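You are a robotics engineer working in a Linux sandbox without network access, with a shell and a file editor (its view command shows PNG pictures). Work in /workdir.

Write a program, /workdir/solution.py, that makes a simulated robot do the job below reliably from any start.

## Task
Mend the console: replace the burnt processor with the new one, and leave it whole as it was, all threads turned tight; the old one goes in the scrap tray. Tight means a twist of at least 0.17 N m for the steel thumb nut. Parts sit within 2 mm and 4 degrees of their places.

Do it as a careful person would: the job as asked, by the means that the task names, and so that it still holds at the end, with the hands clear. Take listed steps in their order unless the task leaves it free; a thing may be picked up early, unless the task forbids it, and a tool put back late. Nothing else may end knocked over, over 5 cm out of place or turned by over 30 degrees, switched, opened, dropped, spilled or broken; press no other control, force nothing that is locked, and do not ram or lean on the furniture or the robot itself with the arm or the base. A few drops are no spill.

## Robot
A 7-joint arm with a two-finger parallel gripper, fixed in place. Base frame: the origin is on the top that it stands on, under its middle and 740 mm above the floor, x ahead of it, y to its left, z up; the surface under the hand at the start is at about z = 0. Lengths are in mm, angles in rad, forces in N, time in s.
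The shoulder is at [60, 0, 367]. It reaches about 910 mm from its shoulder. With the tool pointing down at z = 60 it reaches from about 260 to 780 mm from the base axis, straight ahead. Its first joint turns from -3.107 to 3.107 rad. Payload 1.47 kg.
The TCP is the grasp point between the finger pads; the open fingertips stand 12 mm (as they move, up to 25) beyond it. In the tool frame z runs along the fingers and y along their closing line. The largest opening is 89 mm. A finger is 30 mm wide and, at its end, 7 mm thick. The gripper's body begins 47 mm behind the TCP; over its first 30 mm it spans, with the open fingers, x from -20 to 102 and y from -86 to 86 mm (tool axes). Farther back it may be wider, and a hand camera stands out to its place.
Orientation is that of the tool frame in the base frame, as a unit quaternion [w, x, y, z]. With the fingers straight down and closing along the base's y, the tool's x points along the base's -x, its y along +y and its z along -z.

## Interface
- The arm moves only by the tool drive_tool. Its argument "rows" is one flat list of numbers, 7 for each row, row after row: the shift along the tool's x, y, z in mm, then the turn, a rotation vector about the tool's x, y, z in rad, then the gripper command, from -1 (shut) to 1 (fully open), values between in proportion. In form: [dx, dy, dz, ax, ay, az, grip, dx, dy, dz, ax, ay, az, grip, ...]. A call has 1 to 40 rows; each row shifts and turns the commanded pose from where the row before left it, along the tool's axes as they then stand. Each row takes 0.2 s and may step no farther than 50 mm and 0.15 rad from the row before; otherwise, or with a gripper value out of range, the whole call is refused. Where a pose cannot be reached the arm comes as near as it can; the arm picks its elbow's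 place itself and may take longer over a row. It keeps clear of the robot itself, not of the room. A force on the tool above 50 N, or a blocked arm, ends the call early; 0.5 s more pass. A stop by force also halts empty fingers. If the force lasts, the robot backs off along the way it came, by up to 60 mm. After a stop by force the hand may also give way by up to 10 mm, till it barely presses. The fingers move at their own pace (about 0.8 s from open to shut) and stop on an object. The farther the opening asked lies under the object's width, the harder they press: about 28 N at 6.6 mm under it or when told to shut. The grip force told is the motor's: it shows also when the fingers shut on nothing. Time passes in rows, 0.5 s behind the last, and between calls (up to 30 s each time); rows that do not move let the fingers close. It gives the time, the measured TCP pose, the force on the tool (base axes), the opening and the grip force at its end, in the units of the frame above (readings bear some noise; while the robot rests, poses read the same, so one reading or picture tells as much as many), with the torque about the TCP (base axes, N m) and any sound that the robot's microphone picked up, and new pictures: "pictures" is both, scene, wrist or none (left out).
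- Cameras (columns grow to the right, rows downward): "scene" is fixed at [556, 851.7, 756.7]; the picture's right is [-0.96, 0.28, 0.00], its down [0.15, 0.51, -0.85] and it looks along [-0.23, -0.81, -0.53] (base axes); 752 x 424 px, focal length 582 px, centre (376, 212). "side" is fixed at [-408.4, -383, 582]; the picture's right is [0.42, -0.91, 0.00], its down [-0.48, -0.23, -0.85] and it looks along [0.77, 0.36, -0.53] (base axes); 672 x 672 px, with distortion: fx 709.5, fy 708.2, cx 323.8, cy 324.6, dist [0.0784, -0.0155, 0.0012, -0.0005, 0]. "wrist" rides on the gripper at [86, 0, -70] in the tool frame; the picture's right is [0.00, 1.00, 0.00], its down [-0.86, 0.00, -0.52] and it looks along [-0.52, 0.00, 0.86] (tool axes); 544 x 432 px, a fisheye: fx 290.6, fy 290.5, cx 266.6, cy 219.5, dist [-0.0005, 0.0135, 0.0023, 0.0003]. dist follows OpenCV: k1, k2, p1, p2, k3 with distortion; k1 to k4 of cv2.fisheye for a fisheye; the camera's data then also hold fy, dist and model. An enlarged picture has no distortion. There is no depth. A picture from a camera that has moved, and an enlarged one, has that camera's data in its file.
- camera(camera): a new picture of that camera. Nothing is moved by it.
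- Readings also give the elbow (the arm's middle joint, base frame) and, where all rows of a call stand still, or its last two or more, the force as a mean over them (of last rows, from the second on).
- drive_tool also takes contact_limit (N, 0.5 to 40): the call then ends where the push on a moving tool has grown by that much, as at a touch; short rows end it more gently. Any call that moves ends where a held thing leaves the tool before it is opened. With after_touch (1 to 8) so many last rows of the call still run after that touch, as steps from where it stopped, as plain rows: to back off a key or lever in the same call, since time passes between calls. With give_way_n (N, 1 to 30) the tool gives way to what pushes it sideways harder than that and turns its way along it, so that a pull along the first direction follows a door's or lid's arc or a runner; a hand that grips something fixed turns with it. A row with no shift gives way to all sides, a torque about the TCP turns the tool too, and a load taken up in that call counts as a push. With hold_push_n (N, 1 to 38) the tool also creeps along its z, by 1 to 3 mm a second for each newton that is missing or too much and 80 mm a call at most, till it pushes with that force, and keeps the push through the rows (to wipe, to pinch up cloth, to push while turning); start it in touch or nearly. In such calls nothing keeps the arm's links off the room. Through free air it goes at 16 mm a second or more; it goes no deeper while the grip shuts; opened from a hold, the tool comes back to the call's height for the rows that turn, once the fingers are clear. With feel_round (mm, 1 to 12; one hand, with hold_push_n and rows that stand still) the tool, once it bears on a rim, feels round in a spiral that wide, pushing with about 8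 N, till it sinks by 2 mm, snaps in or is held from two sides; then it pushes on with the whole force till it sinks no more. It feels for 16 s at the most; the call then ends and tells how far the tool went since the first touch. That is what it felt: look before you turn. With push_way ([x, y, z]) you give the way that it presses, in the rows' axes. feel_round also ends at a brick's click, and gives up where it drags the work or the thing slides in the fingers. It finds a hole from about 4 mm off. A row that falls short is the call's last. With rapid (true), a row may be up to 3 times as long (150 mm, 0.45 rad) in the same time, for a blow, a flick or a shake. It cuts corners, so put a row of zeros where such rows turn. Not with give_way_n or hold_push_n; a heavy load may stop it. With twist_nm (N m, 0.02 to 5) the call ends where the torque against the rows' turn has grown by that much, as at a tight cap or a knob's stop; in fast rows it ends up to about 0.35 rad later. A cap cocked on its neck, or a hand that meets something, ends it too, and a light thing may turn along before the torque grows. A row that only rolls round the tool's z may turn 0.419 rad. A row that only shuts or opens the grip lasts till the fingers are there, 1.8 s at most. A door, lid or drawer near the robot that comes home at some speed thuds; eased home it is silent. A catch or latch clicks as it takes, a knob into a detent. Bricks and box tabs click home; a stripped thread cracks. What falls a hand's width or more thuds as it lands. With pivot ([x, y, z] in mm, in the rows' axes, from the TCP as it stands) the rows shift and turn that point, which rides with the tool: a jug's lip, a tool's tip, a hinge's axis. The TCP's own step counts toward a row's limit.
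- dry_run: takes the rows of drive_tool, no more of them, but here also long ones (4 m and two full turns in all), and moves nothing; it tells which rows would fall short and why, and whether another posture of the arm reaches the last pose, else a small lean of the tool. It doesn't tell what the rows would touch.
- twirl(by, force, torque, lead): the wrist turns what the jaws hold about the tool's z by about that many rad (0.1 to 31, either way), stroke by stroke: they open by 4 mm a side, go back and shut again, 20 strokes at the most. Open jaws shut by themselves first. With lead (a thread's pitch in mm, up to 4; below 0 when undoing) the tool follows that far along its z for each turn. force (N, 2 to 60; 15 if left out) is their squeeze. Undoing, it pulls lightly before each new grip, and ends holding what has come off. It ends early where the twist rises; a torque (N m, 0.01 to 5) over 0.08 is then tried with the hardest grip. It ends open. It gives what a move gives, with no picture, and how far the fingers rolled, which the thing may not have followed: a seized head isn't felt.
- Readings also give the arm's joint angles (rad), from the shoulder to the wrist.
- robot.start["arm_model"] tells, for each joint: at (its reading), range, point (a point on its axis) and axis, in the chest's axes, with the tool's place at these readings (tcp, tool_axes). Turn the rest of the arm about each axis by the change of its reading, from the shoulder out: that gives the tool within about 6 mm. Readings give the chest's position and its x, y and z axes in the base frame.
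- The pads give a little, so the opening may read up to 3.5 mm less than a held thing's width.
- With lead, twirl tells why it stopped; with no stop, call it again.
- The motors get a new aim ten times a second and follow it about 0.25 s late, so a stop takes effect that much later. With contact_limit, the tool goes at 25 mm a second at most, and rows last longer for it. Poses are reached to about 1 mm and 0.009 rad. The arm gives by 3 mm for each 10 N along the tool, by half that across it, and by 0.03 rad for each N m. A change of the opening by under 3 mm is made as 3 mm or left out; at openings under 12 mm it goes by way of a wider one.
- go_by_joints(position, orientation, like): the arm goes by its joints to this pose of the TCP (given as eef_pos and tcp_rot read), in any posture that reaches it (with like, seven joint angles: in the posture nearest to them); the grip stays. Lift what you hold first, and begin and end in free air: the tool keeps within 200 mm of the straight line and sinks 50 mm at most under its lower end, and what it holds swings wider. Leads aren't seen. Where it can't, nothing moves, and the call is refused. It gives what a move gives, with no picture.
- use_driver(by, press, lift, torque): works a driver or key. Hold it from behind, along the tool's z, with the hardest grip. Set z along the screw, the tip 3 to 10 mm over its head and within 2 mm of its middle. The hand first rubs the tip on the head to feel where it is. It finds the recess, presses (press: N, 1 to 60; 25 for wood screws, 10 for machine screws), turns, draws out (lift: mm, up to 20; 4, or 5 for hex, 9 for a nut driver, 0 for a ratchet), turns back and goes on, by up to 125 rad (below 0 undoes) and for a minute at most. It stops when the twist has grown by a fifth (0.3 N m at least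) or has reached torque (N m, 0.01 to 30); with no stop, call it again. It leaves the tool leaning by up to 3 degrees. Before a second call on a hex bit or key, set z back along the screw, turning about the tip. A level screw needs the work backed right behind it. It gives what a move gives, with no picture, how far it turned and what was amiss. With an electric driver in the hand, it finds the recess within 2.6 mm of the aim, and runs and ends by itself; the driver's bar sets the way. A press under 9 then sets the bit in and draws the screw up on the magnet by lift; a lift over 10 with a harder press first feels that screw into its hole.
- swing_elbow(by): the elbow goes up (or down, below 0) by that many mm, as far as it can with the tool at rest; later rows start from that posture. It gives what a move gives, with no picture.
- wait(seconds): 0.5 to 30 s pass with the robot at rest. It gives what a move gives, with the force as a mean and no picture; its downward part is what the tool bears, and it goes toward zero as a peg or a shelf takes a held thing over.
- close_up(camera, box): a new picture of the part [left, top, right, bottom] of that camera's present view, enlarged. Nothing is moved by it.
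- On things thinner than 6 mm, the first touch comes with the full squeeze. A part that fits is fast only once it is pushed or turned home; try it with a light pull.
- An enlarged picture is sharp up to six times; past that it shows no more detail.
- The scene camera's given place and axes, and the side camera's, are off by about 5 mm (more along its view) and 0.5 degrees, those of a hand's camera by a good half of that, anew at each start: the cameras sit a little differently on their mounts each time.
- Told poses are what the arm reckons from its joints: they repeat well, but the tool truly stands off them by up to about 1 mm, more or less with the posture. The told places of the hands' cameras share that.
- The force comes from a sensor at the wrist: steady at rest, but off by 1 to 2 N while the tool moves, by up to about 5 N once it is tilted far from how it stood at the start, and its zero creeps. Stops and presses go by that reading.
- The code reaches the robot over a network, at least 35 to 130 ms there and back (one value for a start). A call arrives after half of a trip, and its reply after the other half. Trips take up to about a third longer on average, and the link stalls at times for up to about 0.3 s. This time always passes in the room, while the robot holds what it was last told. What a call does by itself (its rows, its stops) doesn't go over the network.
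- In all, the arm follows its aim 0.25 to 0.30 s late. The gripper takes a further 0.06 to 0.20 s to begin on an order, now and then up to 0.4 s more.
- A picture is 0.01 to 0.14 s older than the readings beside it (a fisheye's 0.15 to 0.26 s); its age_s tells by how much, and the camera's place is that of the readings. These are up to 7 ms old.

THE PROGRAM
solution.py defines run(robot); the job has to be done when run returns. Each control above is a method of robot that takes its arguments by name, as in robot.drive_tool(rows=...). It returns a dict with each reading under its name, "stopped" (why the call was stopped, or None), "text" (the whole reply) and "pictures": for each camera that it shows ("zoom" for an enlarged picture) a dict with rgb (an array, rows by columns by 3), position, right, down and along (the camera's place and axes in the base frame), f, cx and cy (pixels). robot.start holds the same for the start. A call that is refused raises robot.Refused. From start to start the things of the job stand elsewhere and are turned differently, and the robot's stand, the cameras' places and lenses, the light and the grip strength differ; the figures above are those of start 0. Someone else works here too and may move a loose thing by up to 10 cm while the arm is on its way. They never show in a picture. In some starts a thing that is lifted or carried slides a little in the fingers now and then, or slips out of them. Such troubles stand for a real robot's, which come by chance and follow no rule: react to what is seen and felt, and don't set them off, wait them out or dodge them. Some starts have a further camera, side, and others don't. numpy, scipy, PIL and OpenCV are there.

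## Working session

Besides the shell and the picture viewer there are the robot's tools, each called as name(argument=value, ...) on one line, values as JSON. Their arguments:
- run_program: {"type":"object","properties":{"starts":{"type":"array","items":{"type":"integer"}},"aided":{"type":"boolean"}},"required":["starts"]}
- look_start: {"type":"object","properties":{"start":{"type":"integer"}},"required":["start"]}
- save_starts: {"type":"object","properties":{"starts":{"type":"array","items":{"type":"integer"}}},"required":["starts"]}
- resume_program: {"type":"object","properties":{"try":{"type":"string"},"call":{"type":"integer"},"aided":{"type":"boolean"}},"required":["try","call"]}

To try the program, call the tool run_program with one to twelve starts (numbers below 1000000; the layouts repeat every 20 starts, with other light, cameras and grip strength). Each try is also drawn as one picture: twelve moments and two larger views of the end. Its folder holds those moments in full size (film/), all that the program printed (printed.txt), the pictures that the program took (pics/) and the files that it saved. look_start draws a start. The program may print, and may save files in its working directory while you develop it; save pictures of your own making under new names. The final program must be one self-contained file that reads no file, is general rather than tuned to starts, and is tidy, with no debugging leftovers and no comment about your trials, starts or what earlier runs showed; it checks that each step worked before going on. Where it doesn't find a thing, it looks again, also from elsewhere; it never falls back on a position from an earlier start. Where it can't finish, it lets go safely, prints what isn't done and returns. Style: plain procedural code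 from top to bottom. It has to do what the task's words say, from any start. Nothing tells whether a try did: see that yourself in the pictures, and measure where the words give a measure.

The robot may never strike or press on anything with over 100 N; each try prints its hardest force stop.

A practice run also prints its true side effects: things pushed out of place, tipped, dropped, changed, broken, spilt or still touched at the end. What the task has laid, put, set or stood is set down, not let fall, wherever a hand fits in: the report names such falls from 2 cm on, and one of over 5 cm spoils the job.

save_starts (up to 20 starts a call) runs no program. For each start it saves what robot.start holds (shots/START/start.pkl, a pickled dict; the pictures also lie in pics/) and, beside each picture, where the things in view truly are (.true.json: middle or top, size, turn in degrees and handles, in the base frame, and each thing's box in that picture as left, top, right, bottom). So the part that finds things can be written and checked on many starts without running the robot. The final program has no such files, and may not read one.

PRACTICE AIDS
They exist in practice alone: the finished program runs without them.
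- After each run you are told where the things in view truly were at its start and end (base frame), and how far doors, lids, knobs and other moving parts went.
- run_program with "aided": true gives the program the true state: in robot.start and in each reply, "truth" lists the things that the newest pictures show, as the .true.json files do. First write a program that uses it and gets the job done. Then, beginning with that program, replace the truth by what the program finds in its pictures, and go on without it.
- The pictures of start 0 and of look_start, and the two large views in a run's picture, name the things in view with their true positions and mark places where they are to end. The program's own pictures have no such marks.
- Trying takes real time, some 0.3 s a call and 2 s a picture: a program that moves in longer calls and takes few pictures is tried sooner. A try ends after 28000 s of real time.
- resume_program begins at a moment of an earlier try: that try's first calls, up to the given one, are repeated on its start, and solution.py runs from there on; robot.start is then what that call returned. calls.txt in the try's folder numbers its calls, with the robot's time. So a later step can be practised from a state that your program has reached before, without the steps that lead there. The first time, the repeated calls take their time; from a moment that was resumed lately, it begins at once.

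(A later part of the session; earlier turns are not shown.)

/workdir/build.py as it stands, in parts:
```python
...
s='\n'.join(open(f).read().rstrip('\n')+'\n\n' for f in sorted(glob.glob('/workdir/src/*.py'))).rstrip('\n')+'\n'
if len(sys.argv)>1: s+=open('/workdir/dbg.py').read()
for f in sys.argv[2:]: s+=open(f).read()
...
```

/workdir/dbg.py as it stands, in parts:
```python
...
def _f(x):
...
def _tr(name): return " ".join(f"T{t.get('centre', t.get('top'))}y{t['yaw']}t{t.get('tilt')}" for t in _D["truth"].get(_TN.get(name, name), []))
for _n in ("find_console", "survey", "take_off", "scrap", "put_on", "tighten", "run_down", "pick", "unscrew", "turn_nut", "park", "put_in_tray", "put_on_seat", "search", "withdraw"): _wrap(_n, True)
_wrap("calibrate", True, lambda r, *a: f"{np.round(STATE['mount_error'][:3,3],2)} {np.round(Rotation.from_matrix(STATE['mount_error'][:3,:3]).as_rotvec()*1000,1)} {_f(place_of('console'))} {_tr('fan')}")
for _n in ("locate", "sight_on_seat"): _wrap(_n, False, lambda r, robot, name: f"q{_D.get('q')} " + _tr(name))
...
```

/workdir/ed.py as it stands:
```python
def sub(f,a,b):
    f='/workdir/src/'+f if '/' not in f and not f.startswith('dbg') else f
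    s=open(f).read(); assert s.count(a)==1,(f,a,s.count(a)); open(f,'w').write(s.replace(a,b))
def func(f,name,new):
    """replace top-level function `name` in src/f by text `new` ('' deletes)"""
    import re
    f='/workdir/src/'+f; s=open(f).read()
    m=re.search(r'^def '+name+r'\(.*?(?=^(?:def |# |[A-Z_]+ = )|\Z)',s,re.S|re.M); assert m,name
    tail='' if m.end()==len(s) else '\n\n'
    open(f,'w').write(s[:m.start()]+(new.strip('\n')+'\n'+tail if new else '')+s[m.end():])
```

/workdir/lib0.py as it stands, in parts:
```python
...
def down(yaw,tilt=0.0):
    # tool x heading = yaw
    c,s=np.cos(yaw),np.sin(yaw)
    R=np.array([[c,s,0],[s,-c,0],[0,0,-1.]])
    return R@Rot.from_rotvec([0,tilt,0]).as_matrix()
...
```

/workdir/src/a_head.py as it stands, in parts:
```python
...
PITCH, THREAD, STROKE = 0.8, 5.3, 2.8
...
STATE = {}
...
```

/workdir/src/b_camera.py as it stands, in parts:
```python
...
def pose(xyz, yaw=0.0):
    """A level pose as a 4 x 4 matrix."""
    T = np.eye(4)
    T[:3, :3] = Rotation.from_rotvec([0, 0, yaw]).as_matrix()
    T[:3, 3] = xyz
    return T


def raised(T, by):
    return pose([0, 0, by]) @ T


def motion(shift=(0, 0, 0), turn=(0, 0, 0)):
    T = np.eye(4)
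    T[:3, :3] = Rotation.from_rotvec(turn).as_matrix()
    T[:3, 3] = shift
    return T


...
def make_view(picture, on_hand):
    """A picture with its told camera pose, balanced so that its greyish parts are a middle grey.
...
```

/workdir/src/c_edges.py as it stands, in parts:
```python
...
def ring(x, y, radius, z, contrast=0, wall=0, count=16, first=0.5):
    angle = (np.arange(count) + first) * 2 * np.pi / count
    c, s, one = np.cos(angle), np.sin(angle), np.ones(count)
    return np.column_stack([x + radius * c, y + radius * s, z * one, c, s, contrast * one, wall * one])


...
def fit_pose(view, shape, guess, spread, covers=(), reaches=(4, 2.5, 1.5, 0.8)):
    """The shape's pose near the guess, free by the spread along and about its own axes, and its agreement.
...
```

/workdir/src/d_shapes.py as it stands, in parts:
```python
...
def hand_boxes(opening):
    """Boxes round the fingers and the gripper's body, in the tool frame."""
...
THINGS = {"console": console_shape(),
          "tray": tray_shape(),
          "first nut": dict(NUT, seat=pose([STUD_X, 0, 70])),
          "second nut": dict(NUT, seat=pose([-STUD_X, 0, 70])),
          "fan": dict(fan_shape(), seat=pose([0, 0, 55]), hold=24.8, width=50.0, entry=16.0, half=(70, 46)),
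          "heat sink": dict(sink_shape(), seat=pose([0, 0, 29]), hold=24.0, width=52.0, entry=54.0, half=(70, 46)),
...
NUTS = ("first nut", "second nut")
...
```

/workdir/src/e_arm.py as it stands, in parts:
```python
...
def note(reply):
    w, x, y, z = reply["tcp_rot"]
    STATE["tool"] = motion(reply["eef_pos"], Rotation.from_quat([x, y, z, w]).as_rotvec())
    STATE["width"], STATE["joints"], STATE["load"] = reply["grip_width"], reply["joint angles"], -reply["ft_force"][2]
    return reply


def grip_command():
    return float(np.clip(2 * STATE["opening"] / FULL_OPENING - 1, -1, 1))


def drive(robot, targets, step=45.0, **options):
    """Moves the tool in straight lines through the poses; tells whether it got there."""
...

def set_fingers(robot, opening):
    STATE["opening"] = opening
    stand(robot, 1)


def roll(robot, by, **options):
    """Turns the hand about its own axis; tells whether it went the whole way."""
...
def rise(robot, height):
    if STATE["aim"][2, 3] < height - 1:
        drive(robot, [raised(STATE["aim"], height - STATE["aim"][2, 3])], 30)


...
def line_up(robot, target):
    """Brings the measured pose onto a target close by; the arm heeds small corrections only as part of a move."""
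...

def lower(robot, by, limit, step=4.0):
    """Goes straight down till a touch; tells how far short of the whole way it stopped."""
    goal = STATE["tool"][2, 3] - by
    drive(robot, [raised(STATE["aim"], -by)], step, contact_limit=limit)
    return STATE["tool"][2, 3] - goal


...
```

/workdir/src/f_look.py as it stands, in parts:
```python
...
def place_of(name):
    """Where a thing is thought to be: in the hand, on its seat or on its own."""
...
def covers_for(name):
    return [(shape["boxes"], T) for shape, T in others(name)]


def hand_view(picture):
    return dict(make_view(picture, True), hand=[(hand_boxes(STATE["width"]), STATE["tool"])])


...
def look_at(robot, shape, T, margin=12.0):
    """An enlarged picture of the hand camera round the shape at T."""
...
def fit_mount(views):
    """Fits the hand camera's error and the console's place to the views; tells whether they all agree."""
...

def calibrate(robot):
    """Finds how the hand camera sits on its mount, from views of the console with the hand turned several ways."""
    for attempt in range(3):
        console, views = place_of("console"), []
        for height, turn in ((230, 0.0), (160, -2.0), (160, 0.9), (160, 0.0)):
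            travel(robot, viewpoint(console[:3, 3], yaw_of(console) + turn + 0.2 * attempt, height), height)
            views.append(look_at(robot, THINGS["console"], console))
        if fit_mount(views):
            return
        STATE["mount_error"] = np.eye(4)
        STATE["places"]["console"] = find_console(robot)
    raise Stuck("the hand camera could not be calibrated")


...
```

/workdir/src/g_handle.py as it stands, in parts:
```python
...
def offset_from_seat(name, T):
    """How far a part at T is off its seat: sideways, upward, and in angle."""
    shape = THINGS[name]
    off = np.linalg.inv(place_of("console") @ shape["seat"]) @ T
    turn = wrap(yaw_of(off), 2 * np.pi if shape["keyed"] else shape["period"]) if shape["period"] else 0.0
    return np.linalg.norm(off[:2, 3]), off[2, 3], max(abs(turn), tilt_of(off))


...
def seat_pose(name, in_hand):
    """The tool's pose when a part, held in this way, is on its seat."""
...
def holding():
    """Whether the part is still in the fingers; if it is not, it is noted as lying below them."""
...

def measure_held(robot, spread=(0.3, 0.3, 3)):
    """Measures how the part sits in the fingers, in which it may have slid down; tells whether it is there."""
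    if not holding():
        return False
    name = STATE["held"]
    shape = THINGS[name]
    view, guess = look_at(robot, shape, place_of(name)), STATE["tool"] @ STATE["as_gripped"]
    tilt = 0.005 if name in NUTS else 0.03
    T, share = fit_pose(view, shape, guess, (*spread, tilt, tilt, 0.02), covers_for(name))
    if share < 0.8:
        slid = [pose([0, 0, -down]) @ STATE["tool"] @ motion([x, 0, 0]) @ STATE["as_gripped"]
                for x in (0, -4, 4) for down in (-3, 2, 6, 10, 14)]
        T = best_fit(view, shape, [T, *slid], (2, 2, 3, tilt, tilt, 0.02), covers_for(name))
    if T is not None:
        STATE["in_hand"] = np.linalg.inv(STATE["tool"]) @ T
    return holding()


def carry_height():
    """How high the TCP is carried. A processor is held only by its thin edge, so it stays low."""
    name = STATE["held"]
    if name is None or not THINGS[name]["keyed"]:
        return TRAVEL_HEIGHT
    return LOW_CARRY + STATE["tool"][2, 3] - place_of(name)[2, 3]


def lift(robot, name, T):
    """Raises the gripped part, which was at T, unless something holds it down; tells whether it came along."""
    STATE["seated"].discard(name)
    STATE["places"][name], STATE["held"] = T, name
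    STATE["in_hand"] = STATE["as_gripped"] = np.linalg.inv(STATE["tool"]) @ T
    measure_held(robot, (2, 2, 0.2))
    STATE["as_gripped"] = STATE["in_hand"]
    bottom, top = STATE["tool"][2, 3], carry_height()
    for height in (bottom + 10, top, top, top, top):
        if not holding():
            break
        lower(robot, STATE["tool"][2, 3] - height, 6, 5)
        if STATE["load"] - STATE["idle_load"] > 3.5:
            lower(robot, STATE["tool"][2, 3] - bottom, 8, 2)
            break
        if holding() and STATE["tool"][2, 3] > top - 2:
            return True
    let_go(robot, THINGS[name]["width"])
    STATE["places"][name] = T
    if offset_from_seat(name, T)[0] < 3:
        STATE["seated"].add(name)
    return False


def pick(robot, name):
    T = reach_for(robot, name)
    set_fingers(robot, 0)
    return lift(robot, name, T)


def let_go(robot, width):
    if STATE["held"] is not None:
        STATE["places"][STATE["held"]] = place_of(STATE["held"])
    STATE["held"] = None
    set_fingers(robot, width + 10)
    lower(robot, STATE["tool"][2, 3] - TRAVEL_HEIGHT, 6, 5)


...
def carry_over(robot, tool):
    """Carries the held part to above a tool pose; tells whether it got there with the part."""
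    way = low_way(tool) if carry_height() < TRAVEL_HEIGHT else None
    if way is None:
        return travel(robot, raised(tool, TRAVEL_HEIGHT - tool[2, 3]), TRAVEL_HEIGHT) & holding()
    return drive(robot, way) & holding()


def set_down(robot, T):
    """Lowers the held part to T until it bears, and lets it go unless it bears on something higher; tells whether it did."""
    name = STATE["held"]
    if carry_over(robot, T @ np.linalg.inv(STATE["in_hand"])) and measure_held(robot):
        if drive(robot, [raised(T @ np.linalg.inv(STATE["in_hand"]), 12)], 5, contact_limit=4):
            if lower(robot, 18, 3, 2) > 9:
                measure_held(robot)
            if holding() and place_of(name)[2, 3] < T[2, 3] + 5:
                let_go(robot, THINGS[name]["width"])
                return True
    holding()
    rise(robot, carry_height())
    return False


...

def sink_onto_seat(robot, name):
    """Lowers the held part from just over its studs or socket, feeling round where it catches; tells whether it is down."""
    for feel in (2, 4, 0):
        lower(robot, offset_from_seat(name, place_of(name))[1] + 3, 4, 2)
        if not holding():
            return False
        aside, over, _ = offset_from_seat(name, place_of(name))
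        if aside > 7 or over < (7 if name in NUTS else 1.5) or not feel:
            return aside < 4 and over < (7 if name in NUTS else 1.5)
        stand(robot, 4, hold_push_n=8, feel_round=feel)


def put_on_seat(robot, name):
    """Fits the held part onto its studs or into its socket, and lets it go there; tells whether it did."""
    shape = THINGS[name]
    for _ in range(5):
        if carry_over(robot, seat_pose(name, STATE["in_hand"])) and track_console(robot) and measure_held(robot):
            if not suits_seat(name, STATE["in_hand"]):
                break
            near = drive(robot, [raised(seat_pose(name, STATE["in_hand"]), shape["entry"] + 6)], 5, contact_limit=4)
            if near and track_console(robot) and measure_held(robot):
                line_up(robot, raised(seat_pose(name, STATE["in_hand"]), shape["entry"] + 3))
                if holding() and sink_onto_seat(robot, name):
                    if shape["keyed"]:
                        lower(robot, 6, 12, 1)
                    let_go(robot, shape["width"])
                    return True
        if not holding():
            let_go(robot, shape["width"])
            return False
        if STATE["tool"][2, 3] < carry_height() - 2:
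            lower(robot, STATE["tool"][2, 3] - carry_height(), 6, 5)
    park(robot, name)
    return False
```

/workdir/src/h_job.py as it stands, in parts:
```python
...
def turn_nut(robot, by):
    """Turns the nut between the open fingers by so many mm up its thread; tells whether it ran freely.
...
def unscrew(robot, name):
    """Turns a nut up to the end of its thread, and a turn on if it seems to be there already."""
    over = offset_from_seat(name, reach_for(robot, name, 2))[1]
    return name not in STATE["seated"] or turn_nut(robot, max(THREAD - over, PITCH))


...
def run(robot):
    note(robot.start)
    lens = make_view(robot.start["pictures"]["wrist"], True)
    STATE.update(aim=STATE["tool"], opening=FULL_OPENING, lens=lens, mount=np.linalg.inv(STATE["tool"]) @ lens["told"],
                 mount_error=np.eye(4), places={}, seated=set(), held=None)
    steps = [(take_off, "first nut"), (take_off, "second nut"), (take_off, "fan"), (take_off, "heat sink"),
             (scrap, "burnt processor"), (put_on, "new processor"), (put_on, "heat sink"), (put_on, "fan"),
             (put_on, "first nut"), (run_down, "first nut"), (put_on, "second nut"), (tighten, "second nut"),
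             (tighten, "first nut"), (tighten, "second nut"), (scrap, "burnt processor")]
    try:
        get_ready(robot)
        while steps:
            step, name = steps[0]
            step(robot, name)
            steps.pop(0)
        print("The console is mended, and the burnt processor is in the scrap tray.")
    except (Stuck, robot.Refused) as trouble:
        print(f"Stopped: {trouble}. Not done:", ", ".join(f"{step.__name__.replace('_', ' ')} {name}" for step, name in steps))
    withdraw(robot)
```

```bash
cd /workdir && for s in 20 23 26 28 29 33 37; do echo "== $s"; grep -v "< sight console" runs/014_start$s/log.txt | cut -c1-190 | grep -B5 -A4 "feel_round" | grep -v "contact_limit" | sed 's/stopped in row.*//' ; done | head -120
```

```text
== 20
 640  983.3 ..< measure_held  = True [-0.56 -0.69 26.61] [  -3.    4. -507.] w24.3 q[0.84]
 645  987.6 ..< measure_held  = True [-0.54 -0.66 26.74] [  -2.    4. -507.] w24.3 q[0.9]
 654  997.3 ..< line_up H(280.3,-174.2,113.2 h46.0 l0.0) = None err [-0.05 -0.05 -0.06] [-1.  2. -3.]
 655  999.0 ..< lower 18.94 4 = 12.54 H(280.2,-174.5,106.7 h45.8 l-0.2) F[-1.5, -2.0, -0.7] [0.43 9.54 0.00]
 656 1007.4 ..! drive_tool {'hold_push_n': 8, 'feel_round': 2} [275.2, -170.6, 79.2] w23.2 F[-3.9, 0.9, 18.8] j[-0.8 -2. ] the tool went since the first touch: [-5.1, 4.2, -26.6]
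 657 1008.5 ..< lower -14.96 4 = -14.86 H(275.0,-170.6,79.3 h44.9 l0.9) F[-0.4, -1.4, 1.2] [6.65 -17.86 0.02]
 658 1011.8 ..< lower -60.70 6 = 1.10 H(274.2,-170.5,141.1 h44.8 l0.9) F[-1.0, -1.6, -0.2] [7.28 43.94 0.02]
 663 1017.6 ..< measure_held  = True [-0.54 -0.66 26.74] [  -2.    4. -507.] w23.2 q[0.4, 0.26, 0.31, 0.42, 0.34, 0.41]
== 23
 626  923.6 ..< measure_held  = True [-2.100e-01 -2.000e-02  2.381e+01] [-1. -2. 10.] w24.1 q[0.89]
 631  928.0 ..< measure_held  = True [-0.22 -0.   23.99] [-1. -1. 10.] w24.1 q[0.82]
 635  932.3 ..< line_up H(316.6,-140.3,110.1 h45.4 l0.0) = None err [-0.23  0.03 -0.1 ] [2. 1. 3.]
 636  934.1 ..< lower 18.90 4 = 10.10 H(316.8,-139.8,101.2 h45.5 l0.0) F[-0.4, -0.5, -0.5] [0.59 7.10 0.00]
 637  951.6 ..! drive_tool {'hold_push_n': 8, 'feel_round': 2} [316.5, -140.1, 97.5] w23.5 F[-3.7, 3.2, 5.3] j[-0.3 -1.3] the tool went since the first touch: [0.1, 0.0, -0.6]
 638  952.6 ..< lower 6.40 4 = 6.40 H(316.5,-140.1,97.5 h45.0 l-0.0) F[-0.5, 3.1, 0.5] [0.37 3.40 0.00]
 640  956.1 ..< lower -42.60 6 = 0.10 H(317.2,-141.6,140.1 h45.6 l0.2) F[-0.6, -0.2, -0.8] 
 640  956.1 .< put_on_seat second nut = True 
== 26
 489  729.7 ..< measure_held  = True [-0.53 -0.74 24.39] [ 1.  0. -9.] w52.1 q[0.94]
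 494  734.2 ..< measure_held  = True [-0.16 -0.5  24.32] [ 2.  2. -9.] w52.1 q[0.94]
 503  744.0 ..< line_up H(672.0,216.8,110.5 h46.0 l-0.1) = None err [-0.13  0.94 -0.09] [-2.  1. -2.]
 504  745.7 ..< lower 59.91 4 = 55.31 H(672.1,217.1,105.8 h45.9 l-0.2) F[0.1, 0.2, -1.4] [0.29 52.31 0.00]
 505  765.9 ..! drive_tool {'hold_push_n': 8, 'feel_round': 2} [671.7, 216.7, 53.3] w52.1 F[-8.3, -4.4, 10.6] j[ 0.1 -0.4] the tool went since the first touch: [-0.6, -0.2, -0.5]
 506  767.1 ..< lower 2.80 4 = 2.80 H(671.6,216.8,53.3 h46.7 l0.2) F[-1.7, -1.8, 1.1] [0.35 -0.20 0.01]
 508  772.5 ..< lower -86.90 6 = -0.50 H(671.2,218.6,139.5 h46.7 l0.2) F[0.1, 0.2, -0.7] 
 508  772.5 .< put_on_seat heat sink = True 
--
 577  866.1 ..< measure_held  = True [-0.41 -0.59 25.76] [ 0. -4. 38.] w24.7 q[0.93]
 582  870.6 ..< measure_held  = True [-0.4  -0.59 25.82] [ 0. -4. 38.] w24.7 q[0.88]
 586  875.1 ..< line_up H(709.6,257.3,111.9 h47.1 l0.0) = None err [ 0.18  0.14 -0.18] [ 0.  4. -2.]
 587  876.7 ..< lower 18.83 4 = 13.33 H(709.6,257.4,106.2 h46.9 l-0.4) F[-0.1, 0.0, -0.7] [0.26 10.33 0.01]
 588  889.5 ..! drive_tool {'hold_push_n': 8, 'feel_round': 2} [708.3, 256.4, 99.5] w24.7 F[0.3, 0.0, -0.2] j[ 0.1 -0.4] the tool went since the first touch: [-1.0, -0.4, -0.6] | stopped in 
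 589  890.7 ..< lower 6.62 4 = 6.62 H(708.3,256.4,99.5 h45.1 l1.7) F[0.3, 0.2, -0.2] [0.82 3.62 0.02]
 591  894.4 ..< lower -40.70 6 = 0.40 H(708.3,256.3,140.4 h45.1 l1.8) F[-0.1, 0.3, -0.7] 
 591  894.4 .< put_on_seat first nut = True 
--
 720 1080.7 ..< measure_held  = True [-0.33 -0.55 26.08] [ 3. -3. 45.] w24.3 q[0.9]
 725 1085.0 ..< measure_held  = True [-0.32 -0.41 26.  ] [ 3. -3. 45.] w24.3 q[0.89]
 731 1091.5 ..< line_up H(631.9,175.6,112.2 h47.5 l0.0) = None err [ 0.01 -0.1   0.64] [-2. -1.  1.]
 732 1093.1 ..< lower 19.64 4 = 13.44 H(631.9,175.3,106.6 h47.5 l-0.0) F[0.0, -0.1, -0.1] [0.35 10.44 0.00]
 733 1111.0 ..! drive_tool {'hold_push_n': 8, 'feel_round': 2} [631.4, 174.7, 99.2] w24.3 F[3.1, 1.6, 6.8] j[ 0.2 -0.4] the tool went since the first touch: [0.0, 0.1, -1.0]
 734 1112.2 ..< lower 6.04 4 = 5.94 H(631.4,174.7,99.1 h47.3 l0.7) F[0.2, -0.4, -0.1] [0.76 2.94 0.01]
 736 1115.9 ..< lower -40.90 6 = -0.60 H(631.2,174.8,139.4 h47.3 l0.7) F[0.1, 0.2, -0.4] 
 736 1115.9 .< put_on_seat second nut = True 
== 28
 506  755.3 ..< measure_held  = True [-1.00e-02 -2.20e-01  2.64e+01] [   -3.    -7. -1046.] w23.9 q[0.87]
 511  759.2 ..< measure_held  = True [-0.72 -0.03 27.41] [   -4.    -9. -1046.] w23.9 q[0.2, 0.74, 0.78, 0.22, 0.19, 0.17]
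 520  768.8 ..< line_up H(291.3,-96.3,113.3 h44.7 l0.0) = None err [-0.7   0.67 -0.13] [-2.  4. -3.]
 521  770.3 ..< lower 18.87 4 = 13.57 H(291.1,-96.0,107.9 h44.7 l0.1) F[0.2, 0.4, -0.4] [0.27 10.57 0.01]
 522  778.4 ..! drive_tool {'hold_push_n': 8, 'feel_round': 2} [285.5, -92.1, 82.1] w23.6 F[0.3, 0.7, -0.7] j[-1.5 -1. ] the tool went since the first touch: [-6.0, 4.0, -25.6] | stopped in 
 523  780.5 ..< lower -12.22 4 = -0.92 H(285.6,-92.7,93.4 h44.5 l-0.3) F[0.2, 0.5, -0.6] [6.94 -3.92 0.01]
 524  783.0 ..< lower -46.60 6 = 1.00 H(285.8,-92.2,141.0 h44.6 l-0.4) F[0.3, 0.5, -0.6] [7.08 43.68 0.01]
 529  788.2 ..< measure_held  = True [-0.72 -0.03 27.41] [   -4.    -9. -1046.] w23.6 q[0.2, 0.3, 0.17, 0.36, 0.32, 0.32]
 534  793.0 ..< measure_held  = True [-0.72 -0.03 27.41] [   -4.    -9. -1046.] w23.6 q[0.15, 0.19, 0.16, 0.19, 0.1, 0.23]
== 29
 408  613.0 ..< measure_held  = True [ 0.29  0.53 24.41] [-2. -4. -4.] w43.9 q[0.9]
 413  616.8 ..< measure_held  = True [ 0.36  0.4  24.36] [-0. -6. -3.] w43.9 q[0.99]
 419  622.9 ..< line_up H(675.4,216.6,51.6 h45.1 l0.3) = None err [-0.01 -0.08 -0.58] [-3. -6.  1.]
 420  624.6 ..< lower 9.42 4 = 4.52 H(675.3,216.5,46.1 h45.2 l0.4) F[-0.5, -0.7, 0.0] [0.16 1.52 0.01]
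 421  641.8 ..! drive_tool {'hold_push_n': 8, 'feel_round': 2} [674.4, 216.1, 44.4] w43.9 F[-0.1, -2.7, 8.6] j[ 0.5 -0.2] the tool went since the first touch: [-1.0, -0.5, -1.9]
 422  643.1 ..< lower 2.83 4 = 2.73 H(674.3,216.1,44.3 h45.6 l1.0) F[-0.4, -0.5, 0.6] [0.90 -0.27 0.01]
 423  645.3 ..< lower 6 12 = 5.90 H(674.8,216.0,44.2 h45.5 l0.7) F[-0.9, -0.4, 0.7] [0.69 -0.38 0.01]
== 33
 418  682.9 ..< measure_held  = True [ 0.46  0.29 22.86] [ 4. -2. 14.] w52.0 q[0.9]
 423  687.5 ..< measure_held  = True [ 0.23  0.32 23.21] [ 5. -1. 14.] w52.0 q[0.91]
 427  692.1 ..< line_up H(317.9,-67.8,109.2 h45.1 l0.0) = None err [-0.03  0.32 -1.02] [ 7.  1. -2.]
 428  698.2 ..< lower 58.98 4 = 9.18 H(318.7,-67.5,58.4 h45.0 l0.3) F[0.1, 0.1, -0.4] [0.89 6.18 0.01]
 429  715.5 ..! drive_tool {'hold_push_n': 8, 'feel_round': 2} [317.0, -69.5, 57.6] w52.0 F[-0.3, -6.0, 9.8] j[-0.  -1.4] the tool went since the first touch: [-1.6, -2.1, -0.5]
 430  716.6 ..< lower 8.39 4 = 8.29 H(317.1,-69.1,57.5 h45.8 l0.6) F[0.5, 0.0, 1.4] [1.36 5.29 0.01]
 431  733.7 ..! drive_tool {'hold_push_n': 8, 'feel_round': 4} [314.1, -69.9, 56.6] w52.0 F[-0.4, 3.5, 12.1] j[-0.  -1.3] the tool went since the first touch: [-3.0, -0.8, -1.0]
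 432  734.9 ..< lower 7.38 4 = 7.28 H(314.1,-70.0,56.5 h43.1 l0.3) F[0.8, 2.8, 1.8] [4.33 4.28 0.04]
 433  739.0 ..< lower -83.50 6 = 0.00 H(313.2,-71.3,140.0 h42.5 l0.4) F[0.3, 0.1, -0.3] [5.75 87.78 0.05]
 438  744.3 ..< measure_held  = True [ 1.32  0.31 26.3 ] [ 1.  4. 13.] w52.0 q[0.34, 0.47, 0.95, 0.45, 0.24, 0.25]
--
 664 1069.5 ..< measure_held  = True [-0.08  0.32 27.48] [  3.   1. -24.] w24.4 q[0.86]
 669 1074.0 ..< measure_held  = True [-0.08  0.48 27.  ] [  3.  -0. -24.] w24.4 q[0.87]
 673 1078.5 ..< line_up H(273.6,-108.9,113.3 h43.0 l0.0) = None err [0.21 0.26 0.61] [ 3.  3. -3.]
 674 1080.1 ..< lower 19.61 4 = 13.81 H(273.7,-108.9,108.1 h42.8 l-0.0) F[0.6, 0.4, 0.8] [0.05 10.81 0.01]
 675 1092.2 ..! drive_tool {'hold_push_n': 8, 'feel_round': 2} [270.7, -108.3, 100.0] w24.0 F[-0.5, -0.2, 1.7] j[-0.8 -0.9] the tool went since the first touch: [-2.5, 0.5, -1.3] | stopped i
 676 1093.3 ..< lower 5.72 4 = 5.72 H(270.8,-108.3,100.0 h43.9 l0.8) F[0.6, 0.2, -0.2] [2.67 2.72 0.01]
 678 1097.0 ..< lower -40.00 6 = 0.00 H(271.1,-108.1,140.0 h43.8 l0.8) F[0.5, 0.4, 0.6] 
 678 1097.0 .< put_on_seat second nut = True 
== 37
 468  755.0 ..< measure_held  = True [ 0.16  0.63 25.2 ] [-8. -1. -2.] w49.9 q[0.91]
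 473  759.9 ..< measure_held  = True [ 0.16  0.43 25.25] [-9.  1. -4.] w49.9 q[0.97]
 482  769.8 ..< line_up H(390.4,-67.0,99.1 h45.3 l-0.0) = None err [ 0.23 -0.68 -0.01] [-2. -3. -4.]
 483  771.4 ..< lower 21.99 4 = 16.59 H(390.5,-67.5,93.7 h45.0 l-0.0) F[-0.2, 0.0, -0.5] [0.58 13.59 0.00]
 484  787.7 ..! drive_tool {'hold_push_n': 8, 'feel_round': 2} [390.3, -66.4, 80.4] w49.9 F[-0.4, -0.1, 0.9] j[ 1.2 -2.9] the tool went since the first touch: [-0.3, 1.0, 0.1] | stopped in r
 485  788.9 ..< lower 3.29 4 = 3.29 H(390.3,-66.4,80.4 h45.5 l-0.2) F[-0.2, -0.3, 0.9] [0.53 0.29 0.00]
 487  793.0 ..< lower -59.60 6 = 0.40 H(390.7,-67.0,140.4 h45.5 l-0.2) F[-0.1, 0.0, -0.5] 
 487  793.0 .< put_on_seat fan = True 
```

```bash
cd /workdir && grep -v "< sight console" runs/014_start26/log.txt | cut -c1-200 | awk '$1>=30 && $1<=150' | sed 's/stopped in row.*//'; grep -h "turn_nut [0-9]" runs/014*/log.txt | grep ">" | awk '{print $NF}' | tr '\n' ' '; cat runs/014_start26/pics/000_wrist.json
```

```text
  34   65.0 ....< sight_on_seat first nut = P(713.8,256.0,70.7 y45.4 t0.1) q[0.93, 0.93, 0.94] T[714.0, 256.0, 76.0]y-135.0t0 T[635.0, 177.0, 76.0]y-135.0t0
  34   65.0 ...< locate first nut = P(713.8,256.0,70.7 y45.4 t0.1) q[0.93, 0.93, 0.94] T[714.0, 256.0, 76.0]y-135.0t0 T[635.0, 177.0, 76.0]y-135.0t0
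  45   79.1 ...< line_up H(713.8,256.0,123.9 h45.4 l0.0) = None err [-0.08 -0.08 -0.42] [0. 4. 7.]
  46   81.2 ..< reach_for first nut 2 = P(713.8,256.0,70.7 y45.4 t0.1) H(713.3,256.1,99.1 h45.8 l-0.3) j3 0.1
  46   81.2 ..> turn_nut 4.47
 111  179.3 ..< turn_nut 4.47 = True 
 111  179.3 .< unscrew first nut = True 
 111  179.3 .> pick first nut
 116  186.8 ....< sight_on_seat first nut = P(713.2,256.0,74.8 y45.5 t0.1) q[0.91, 0.9, 0.89] T[714.0, 256.0, 81.0]y77.0t0 T[635.0, 177.0, 76.0]y-135.0t0
 116  186.8 ...< locate first nut = P(713.2,256.0,74.8 y45.5 t0.1) q[0.91, 0.9, 0.89] T[714.0, 256.0, 81.0]y77.0t0 T[635.0, 177.0, 76.0]y-135.0t0
 122  194.6 ...< line_up H(713.2,256.0,126.0 h45.5 l0.0) = None err [-0.1  -0.19 -0.45] [ 1. -2.  2.]
 123  196.7 ..< reach_for first nut = P(713.2,256.0,74.8 y45.5 t0.1) H(713.2,256.2,101.1 h45.6 l-0.0) j3 0.1
 126  199.0 ...< measure_held [2 2 0.20] = True [ 0.38 -0.62 26.66] [ 2. -1.  2.] w24.7 q[0.9]
 127  200.3 ....! drive_tool {'contact_limit': 6} [713.2, 255.7, 101.4] w24.7 F[-0.1, -0.8, 0.4] j[ 0.1 -0.4] 
 127  200.3 ...< lower -10.00 6 = -10.10 H(713.2,255.7,101.4 h45.6 l-0.0) F[-0.1, -0.8, 0.4] [0.25 4.89 0.00]
 128  201.4 ....! drive_tool {'contact_limit': 6} [712.3, 256.0, 101.3] w24.7 F[-2.1, -0.6, 0.4] j[ 0.1 -0.4] 
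 128  201.4 ...< lower -38.60 6 = -38.70 H(712.3,256.0,101.3 h45.8 l0.0) F[-2.1, -0.6, 0.4] [1.17 4.79 0.00]
 129  202.5 ....! drive_tool {'contact_limit': 6} [711.4, 256.3, 101.5] w24.7 F[-5.3, -0.9, 0.1] j[ 0.1 -0.4] 
 129  202.5 ...< lower -38.70 6 = -38.50 H(711.4,256.3,101.5 h45.8 l-0.3) F[-5.3, -0.9, 0.1] [2.16 4.98 0.01]
 130  203.7 ....! drive_tool {'contact_limit': 6} [713.3, 255.6, 101.4] w24.7 F[0.3, -0.7, 0.4] j[ 0.1 -0.4] 
 130  203.7 ...< lower -38.50 6 = -38.60 H(713.3,255.6,101.4 h45.5 l0.3) F[0.3, -0.7, 0.4] [0.18 4.89 0.00]
 131  204.9 ....! drive_tool {'contact_limit': 6} [711.3, 256.5, 101.3] w24.7 F[-6.0, -1.4, -0.1] j[ 0.1 -0.4] 
 131  204.9 ...< lower -38.60 6 = -38.70 H(711.3,256.5,101.3 h45.8 l-0.3) F[-6.0, -1.4, -0.1] [2.32 4.78 0.01]
 133  208.8 ...< lower -38.60 6 = 0.10 H(712.7,255.9,140.1 h45.4 l-0.3) F[0.2, 0.3, -0.2] 
 133  208.8 ..< lift first nut P(713.2,256.0,74.8 y45.5 t0.1) = False 
 133  208.8 .< pick first nut = False 
 133  208.8 .> unscrew first nut
 138  213.8 ....< sight_on_seat first nut = P(710.5,257.0,74.9 y46.5 t0.1) q[0.87, 0.87, 0.87] T[711.0, 257.0, 81.0]y77.0t0 T[633.0, 176.0, 76.0]y-134.0t0
 138  213.8 ...< locate first nut = P(710.5,257.0,74.9 y46.5 t0.1) q[0.87, 0.87, 0.87] T[711.0, 257.0, 81.0]y77.0t0 T[633.0, 176.0, 76.0]y-134.0t0
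 149  226.9 ...< line_up H(710.5,257.0,128.1 h46.5 l0.0) = None err [-0.09 -0.31  0.16] [-1.  2.  3.]
 150  229.0 ..< reach_for first nut 2 = P(710.5,257.0,74.9 y46.5 t0.1) H(710.5,257.5,102.3 h46.7 l-0.1) j3 0.1
 150  229.0 ..> turn_nut 0.80
5.13 5.21 5.48 4.98 4.47 0.80 4.94 5.17 5.28 5.12 5.22 5.43 5.29 5.03 5.22 5.42 5.32 5.22 5.45 5.31 5.16 {"position": [355.0, 54.4, 376.9], "right": [-0.0003, 1.0, 0.0019], "down": [0.8557, -0.0008, 0.5175], "along": [0.5175, 0.0018, -0.8557], "f": 290.6, "cx": 266.6, "cy": 219.5, "fy": 290.5, "dist": [-0.0005, 0.0135, 0.0023, 0.0003], "model": "fisheye", "age_s": 0.199}
```

```bash
cd /workdir && grep -h "contact_limit': 6" runs/01[1-4]*/log.txt | wc -l; for f in runs/01[1-4]*/log.txt; do grep -A3 "contact_limit': 6" $f | grep "lower\|lift" | cut -c1-150 | sed "s|^|${f:5:12} |"; done | head -60
```

```text
13
011_start23/   86  303.2 ...< lower -111.80 6 = -67.80 H(309.6,30.2,72.2 h45.3 l-0.3) F[-0.3, 0.3, -0.3] 
011_start23/  191  638.5 ...< lower -59.70 6 = -32.30 H(328.6,-126.7,107.7 h48.3 l0.2) F[-0.5, 0.0, -0.7] [0.75 27.72 0.00]
011_start23/  193  641.9 ...< lower -32.70 6 = 0.30 H(328.3,-126.3,140.3 h48.3 l0.2) F[-0.4, 0.2, -0.5] 
011_start23/  193  641.9 ..< lift fan P(328.9,-126.7,55.3 y48.7 t0.0) = False 
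011_start28/  235  676.1 ...< lower -95.70 6 = -95.70 H(250.4,-136.9,44.3 h45.0 l0.1) F[0.5, 0.0, -0.4] [0.23 0.09 0.01]
011_start28/  236  680.7 ...< lower -95.70 10 = 0.20 H(250.2,-136.5,140.2 h45.0 l0.2) F[0.3, 0.7, -0.4] [0.67 95.99 0.01]
011_start28/  236  680.7 ..< lift burnt processor P(250.8,-136.6,19.9 y45.2 t0.3) = True 
011_start31/  219  666.7 ...< lower -79.30 6 = -26.10 H(343.4,-102.7,113.9 h42.9 l0.1) F[0.2, 0.0, 0.4] [1.28 53.52 0.01]
011_start31/  221  670.1 ...< lower -26.30 6 = 0.50 H(343.7,-102.6,140.5 h43.0 l0.1) F[0.1, 0.1, 0.1] 
011_start31/  221  670.1 ..< lift heat sink P(342.9,-102.1,29.6 y43.0 t0.1) = False 
011_start37/   87  300.5 ...< lower -112.30 6 = -68.30 H(308.9,22.3,71.7 h45.2 l-0.1) F[0.1, -0.2, 0.1] 
011_start38/  203  650.2 ...< lower -79.50 6 = -68.90 H(273.7,79.0,71.1 h89.6 l0.2) F[-0.5, 0.7, -0.9] [0.70 11.10 0.00]
011_start38/  204  653.7 ...< lower -68.90 10 = -0.10 H(272.7,78.6,139.9 h89.5 l0.2) F[-0.1, 0.4, -1.1] [0.78 79.90 0.01]
011_start38/  204  653.7 ..< lift heat sink P(273.2,78.9,29.5 y89.7 t0.1) = True 
011_start39/  159  592.4 ...< lower -59.50 6 = -22.70 H(319.1,-65.9,117.3 h45.6 l-0.1) F[-0.2, 0.1, -0.4] [0.79 37.05 0.00]
011_start39/  161  595.7 ...< lower -22.90 6 = 0.70 H(319.2,-65.8,140.7 h45.6 l-0.1) F[0.4, 0.2, -0.2] 
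011_start39/  161  595.7 ..< lift fan P(318.9,-66.0,55.4 y45.5 t0.1) = False 
014_start26/  127  200.3 ...< lower -10.00 6 = -10.10 H(713.2,255.7,101.4 h45.6 l-0.0) F[-0.1, -0.8, 0.4] [0.25 4.89 0.00]
014_start26/  128  201.4 ...< lower -38.60 6 = -38.70 H(712.3,256.0,101.3 h45.8 l0.0) F[-2.1, -0.6, 0.4] [1.17 4.79 0.00]
014_start26/  129  202.5 ...< lower -38.70 6 = -38.50 H(711.4,256.3,101.5 h45.8 l-0.3) F[-5.3, -0.9, 0.1] [2.16 4.98 0.01]
014_start26/  130  203.7 ...< lower -38.50 6 = -38.60 H(713.3,255.6,101.4 h45.5 l0.3) F[0.3, -0.7, 0.4] [0.18 4.89 0.00]
014_start26/  131  204.9 ...< lower -38.60 6 = -38.70 H(711.3,256.5,101.3 h45.8 l-0.3) F[-6.0, -1.4, -0.1] [2.32 4.78 0.01]
014_start26/  133  208.8 ...< lower -38.60 6 = 0.10 H(712.7,255.9,140.1 h45.4 l-0.3) F[0.2, 0.3, -0.2] 
014_start26/  133  208.8 ..< lift first nut P(713.2,256.0,74.8 y45.5 t0.1) = False 
014_start28/  310  463.7 ...< lower -76.50 6 = -59.70 H(250.6,-136.4,80.3 h45.0 l-0.1) F[0.0, 0.5, -1.5] [1.00 27.01 0.00]
014_start28/  311  466.7 ...< lower -59.70 6 = -0.30 H(249.8,-136.5,139.7 h45.0 l0.1) F[0.1, 0.4, -1.2] [1.12 86.41 0.01]
014_start28/  311  466.7 ..< lift heat sink P(250.7,-136.7,29.4 y45.1 t0.2) = True 
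```

```bash
cd /workdir && rm -rf src_v2 && cp -r src src_v2 && cat > /tmp/e1.py <<'EOF'
import sys; sys.path.insert(0,'/workdir')
from ed import *
# 1. bias
sub('e_arm.py','''    STATE["tool"] = motion(reply["eef_pos"], Rotation''','''    STATE["tool"] = motion(reply["eef_pos"] + STATE["bias"], Rotation''')
sub('f_look.py','''    return dict(make_view(picture, True), hand=[(hand_boxes(STATE["width"]), STATE["tool"])])''',
 '''    return dict(make_view(picture, True), tool=STATE["tool"], hand=[(hand_boxes(STATE["width"]), STATE["tool"])])''')
sub('f_look.py','''def calibrate(robot):''','''def fit_bias(views):
    """Fits by how much the told TCP stands sideways off the place that the camera's told poses give it."""
    slopes = np.vstack([np.hstack([view["tool"][:3, :3], np.eye(3)[:, :2]]) for view in views])
    gaps = np.concatenate([view["told"][:3, 3] - view["tool"][:3, 3] for view in views])
    STATE["bias"][:2] = np.linalg.lstsq(slopes, gaps, rcond=None)[0][3:]
    STATE["tool"], STATE["aim"] = (pose(STATE["bias"]) @ STATE[key] for key in ("tool", "aim"))


def calibrate(robot):''')
sub('f_look.py','''        if fit_mount(views):
            return
''','''        if fit_mount(views):
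            fit_bias(views)
            return
''')
sub('h_job.py','''    note(robot.start)
''','''    STATE["bias"] = np.zeros(3)
    note(robot.start)
''')
# 2. no feel_round
func('e_arm.py','stand','')
func('e_arm.py','set_fingers','''
def set_fingers(robot, opening):
    STATE["opening"] = opening
    if note(robot.drive_tool(rows=[0, 0, 0, 0, 0, 0, grip_command()]))["stopped"]:
        STATE["aim"] = STATE["tool"]
''')
func('e_arm.py','lower','''
def lower(robot, by, limit, step=4.0):
    """Goes straight down, or up, till a touch; tells whether it went the whole way."""
    return drive(robot, [raised(STATE["aim"], -by)], step, contact_limit=limit)
''')
func('g_handle.py','set_down','''
def set_down(robot, T):
    """Lowers the held part to T until it bears, and lets it go if that is at the right height; tells whether it did."""
    name = STATE["held"]
    if carry_over(robot, T @ np.linalg.inv(STATE["in_hand"])) and measure_held(robot):
        above = raised(T @ np.linalg.inv(STATE["in_hand"]), 12)
        touched = not (drive(robot, [above], 5, contact_limit=4) and lower(robot, 18, 3, 2))
        if touched and measure_held(robot) and abs(place_of(name)[2, 3] - T[2, 3]) < 6:
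            let_go(robot, THINGS[name]["width"])
            return True
    holding()
    rise(robot, carry_height())
    return False
''')
func('g_handle.py','sink_onto_seat','''
def sink_onto_seat(robot, name):
    """Lowers the held part from just over its studs or socket, more firmly where it rubs; tells whether it is down."""
    for limit in (4, 7, 10):
        touched = not lower(robot, max(offset_from_seat(name, place_of(name))[1], 0) + 3, limit, 2)
        if not measure_held(robot):
            return False
        aside, over, _ = offset_from_seat(name, place_of(name))
        if aside > 4 or touched and over < (6.5 if name in NUTS else 1.2):
            return aside <= 4
    return False
''')
sub('g_handle.py','''    for _ in range(5):
        if carry_over(robot, seat_pose''','''    for nudge in [(0, 0, 0), (0, 0, 0), *ring(0, 0, 0.9, 0, count=5)[:, :3]]:
        if carry_over(robot, seat_pose''')
sub('g_handle.py','''line_up(robot, raised(seat_pose(name, STATE["in_hand"]), shape["entry"] + 3))''','''line_up(robot, pose(nudge) @ raised(seat_pose(name, STATE["in_hand"]), shape["entry"] + 3))''')
# 3. staged measure
func('g_handle.py','measure_held','''
def measure_held(robot, spread=(0.3, 0.3, 3)):
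    """Measures how the part sits in the fingers, in which it may have slid; tells whether it is there.

    One picture tells depth poorly, so a part counts as shifted sideways only where nothing else fits as well.
    """
    if not holding():
        return False
    name = STATE["held"]
    shape, covers = THINGS[name], covers_for(name)
    view = look_at(robot, shape, place_of(name))
    tool, tilt = STATE["tool"], 0.005 if name in NUTS else 0.03
    slid = [raised(tool @ motion([x, 0, 0]) @ STATE["as_gripped"], up) for x in (0, -4, 4) for up in range(-15, 13, 3)]
    best = 0.5
    for guesses, free in (([tool @ STATE["as_gripped"]], spread), (slid[:10], spread), (slid, (2, 2, 3))):
        T, share = max((fit_pose(view, shape, T, (*free, tilt, tilt, 0.02), covers) for T in guesses), key=lambda fit: fit[1])
        if share > best + 0.1:
            STATE["in_hand"], best = np.linalg.inv(tool) @ T, share
        if best > 0.8:
            break
    return holding()
''')
# 4. lift / unscrew
sub('g_handle.py','''    bottom, top = STATE["tool"][2, 3], carry_height()
    for height in (bottom + 10, top, top, top, top):
        if not holding():
            break
        lower(robot, STATE["tool"][2, 3] - height, 6, 5)
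''','''    bottom, top, stalls = STATE["tool"][2, 3], carry_height(), 0
    for height in (bottom + 10, top, top, top, top):
        if not holding() or stalls > (0 if name in NUTS else 2):
            break
        before = STATE["tool"][2, 3]
        stalls += not lower(robot, before - height, 6 + 3 * stalls, 5) and STATE["tool"][2, 3] < before + 1.5
''')
sub('h_job.py','''    return name not in STATE["seated"] or turn_nut(robot, max(THREAD - over, PITCH))''','''    return name not in STATE["seated"] or turn_nut(robot, THREAD if over < 1.5 else max(THREAD - over, 0) + PITCH)''')
sub('/workdir/dbg.py','''{_f(place_of('console'))} {_tr('fan')}")''','''{_f(place_of('console'))} {_tr('fan')} bias {np.round(STATE['bias'],2)}")''')
EOF
python3 /tmp/e1.py && grep -n "stand(" src/*.py; python3 build.py debug
```

```text
1434 lines
```

```bash
cd /workdir && cat slides.py; python3 slides.py 014; grep -l "leaves\|has left\|left the" runs/01*/log.txt; grep -h "left\b" runs/01*/log.txt | cut -c1-300 | head
```

```text
import sys,re,glob,numpy as np
for f in sorted(glob.glob(f'/workdir/runs/{sys.argv[1]}*/log.txt')):
    L=open(f).read().split('\n'); out=[]; first=None; name=''
    for l in L:
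        m=re.search(r'> (pick|unscrew) (.*)',l)
        if m: name=m[2]
        if '< measure_held' in l:
            v=[np.array(x.split(),float) for x in re.findall(r'\[([^\]]*)\]',l.split(' = ')[1])[:2]]
            q=max(eval(l.split(' q')[-1]) or [0])
            if '[2 2' in l: first=v
            if q<0.75: out.append(f'{l.split()[0]}:{name} q{q}')
            if first is not None and (np.abs(v[0]-first[0]).max()>1.6 or np.abs(v[1]-first[1]).max()>35): out.append(f'{l.split()[0]}:{name} d{np.round(v[0]-first[0],1)} r{v[1]-first[1]}'); first=v
        if 'left the tool' in l or 'thud' in l: out.append(f'{l.split()[0]}:{name} LEFT '+re.search(r'\[[^\]]*\]',l.split('}')[1])[0])
    print(f.split('/')[-2],'; '.join(out))
014_start20 431:heat sink q0.71; 431:heat sink d[ 1.2 -1.8 -0.2] r[-1.  3.  0.]; 436:heat sink q0.68; 663:second nut q0.42; 668:second nut q0.41
014_start23 626:second nut d[ 0.   0.1 -2.3] r[ 1. -1.  0.]
014_start26 
014_start28 282:fan d[-0.2 -0.3  7.1] r[12. 23.  1.]; 511:first nut d[-0.6  0.4  1.7] r[ 0. -1.  0.]; 529:first nut q0.36; 534:first nut q0.23; 689:second nut d[ 1.8  1.  -3.2] r[-1.  1.  0.]
014_start29 
014_start31 
014_start33 438:heat sink d[ 1.2 -0.   3.1] r[-1.  7.  0.]; 443:heat sink d[-1.7 -0.1  0.9] r[  6. -11.   3.]
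014_start37 
014_start38 333:heat sink q0.6; 333:heat sink d[ 2.2 -0.2  0.4] r[2. 3. 0.]; 445:heat sink q0.58; 445:heat sink d[-2.   0.  -0.6] r[-1. -1.  1.]; 450:heat sink q0.55; 530:first nut d[ 1.9  0.2 -2. ] r[0. 2. 0.]
014_start39 
runs/011_start23/log.txt
runs/011_start31/log.txt
runs/011_start39/log.txt
 191  638.5 ....! drive_tool {'contact_limit': 6} [328.6, -126.7, 107.7] w21.8 F[-0.5, 0.0, -0.7] j[ 0.  -1.3] stopped in row 6: the held thing left the tool; the commanded pose is now the measured one
 278  777.3 ...! drive_tool {} [214.0, -264.9, 80.1] w0.0 F[-0.2, 0.1, -0.4] j[-0.   0.1] stopped in row 2: the held thing left the tool; the commanded pose is now the measured one
 219  666.7 ....! drive_tool {'contact_limit': 6} [343.4, -102.7, 113.9] w24.8 F[0.2, 0.0, 0.4] j[-0.2 -1.1] stopped in row 11: the held thing left the tool; the commanded pose is now the measured one
 274  750.0 ...! drive_tool {} [250.7, -276.0, 139.6] w0.0 F[0.1, 0.6, -0.1] j[-0.3 -1.7] stopped in row 13: the held thing left the tool; the commanded pose is now the measured one
 159  592.4 ....! drive_tool {'contact_limit': 6} [319.1, -65.9, 117.3] w7.1 F[-0.2, 0.1, -0.4] j[-1.  -0.7] stopped in row 8: the held thing left the tool; the commanded pose is now the measured one
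```

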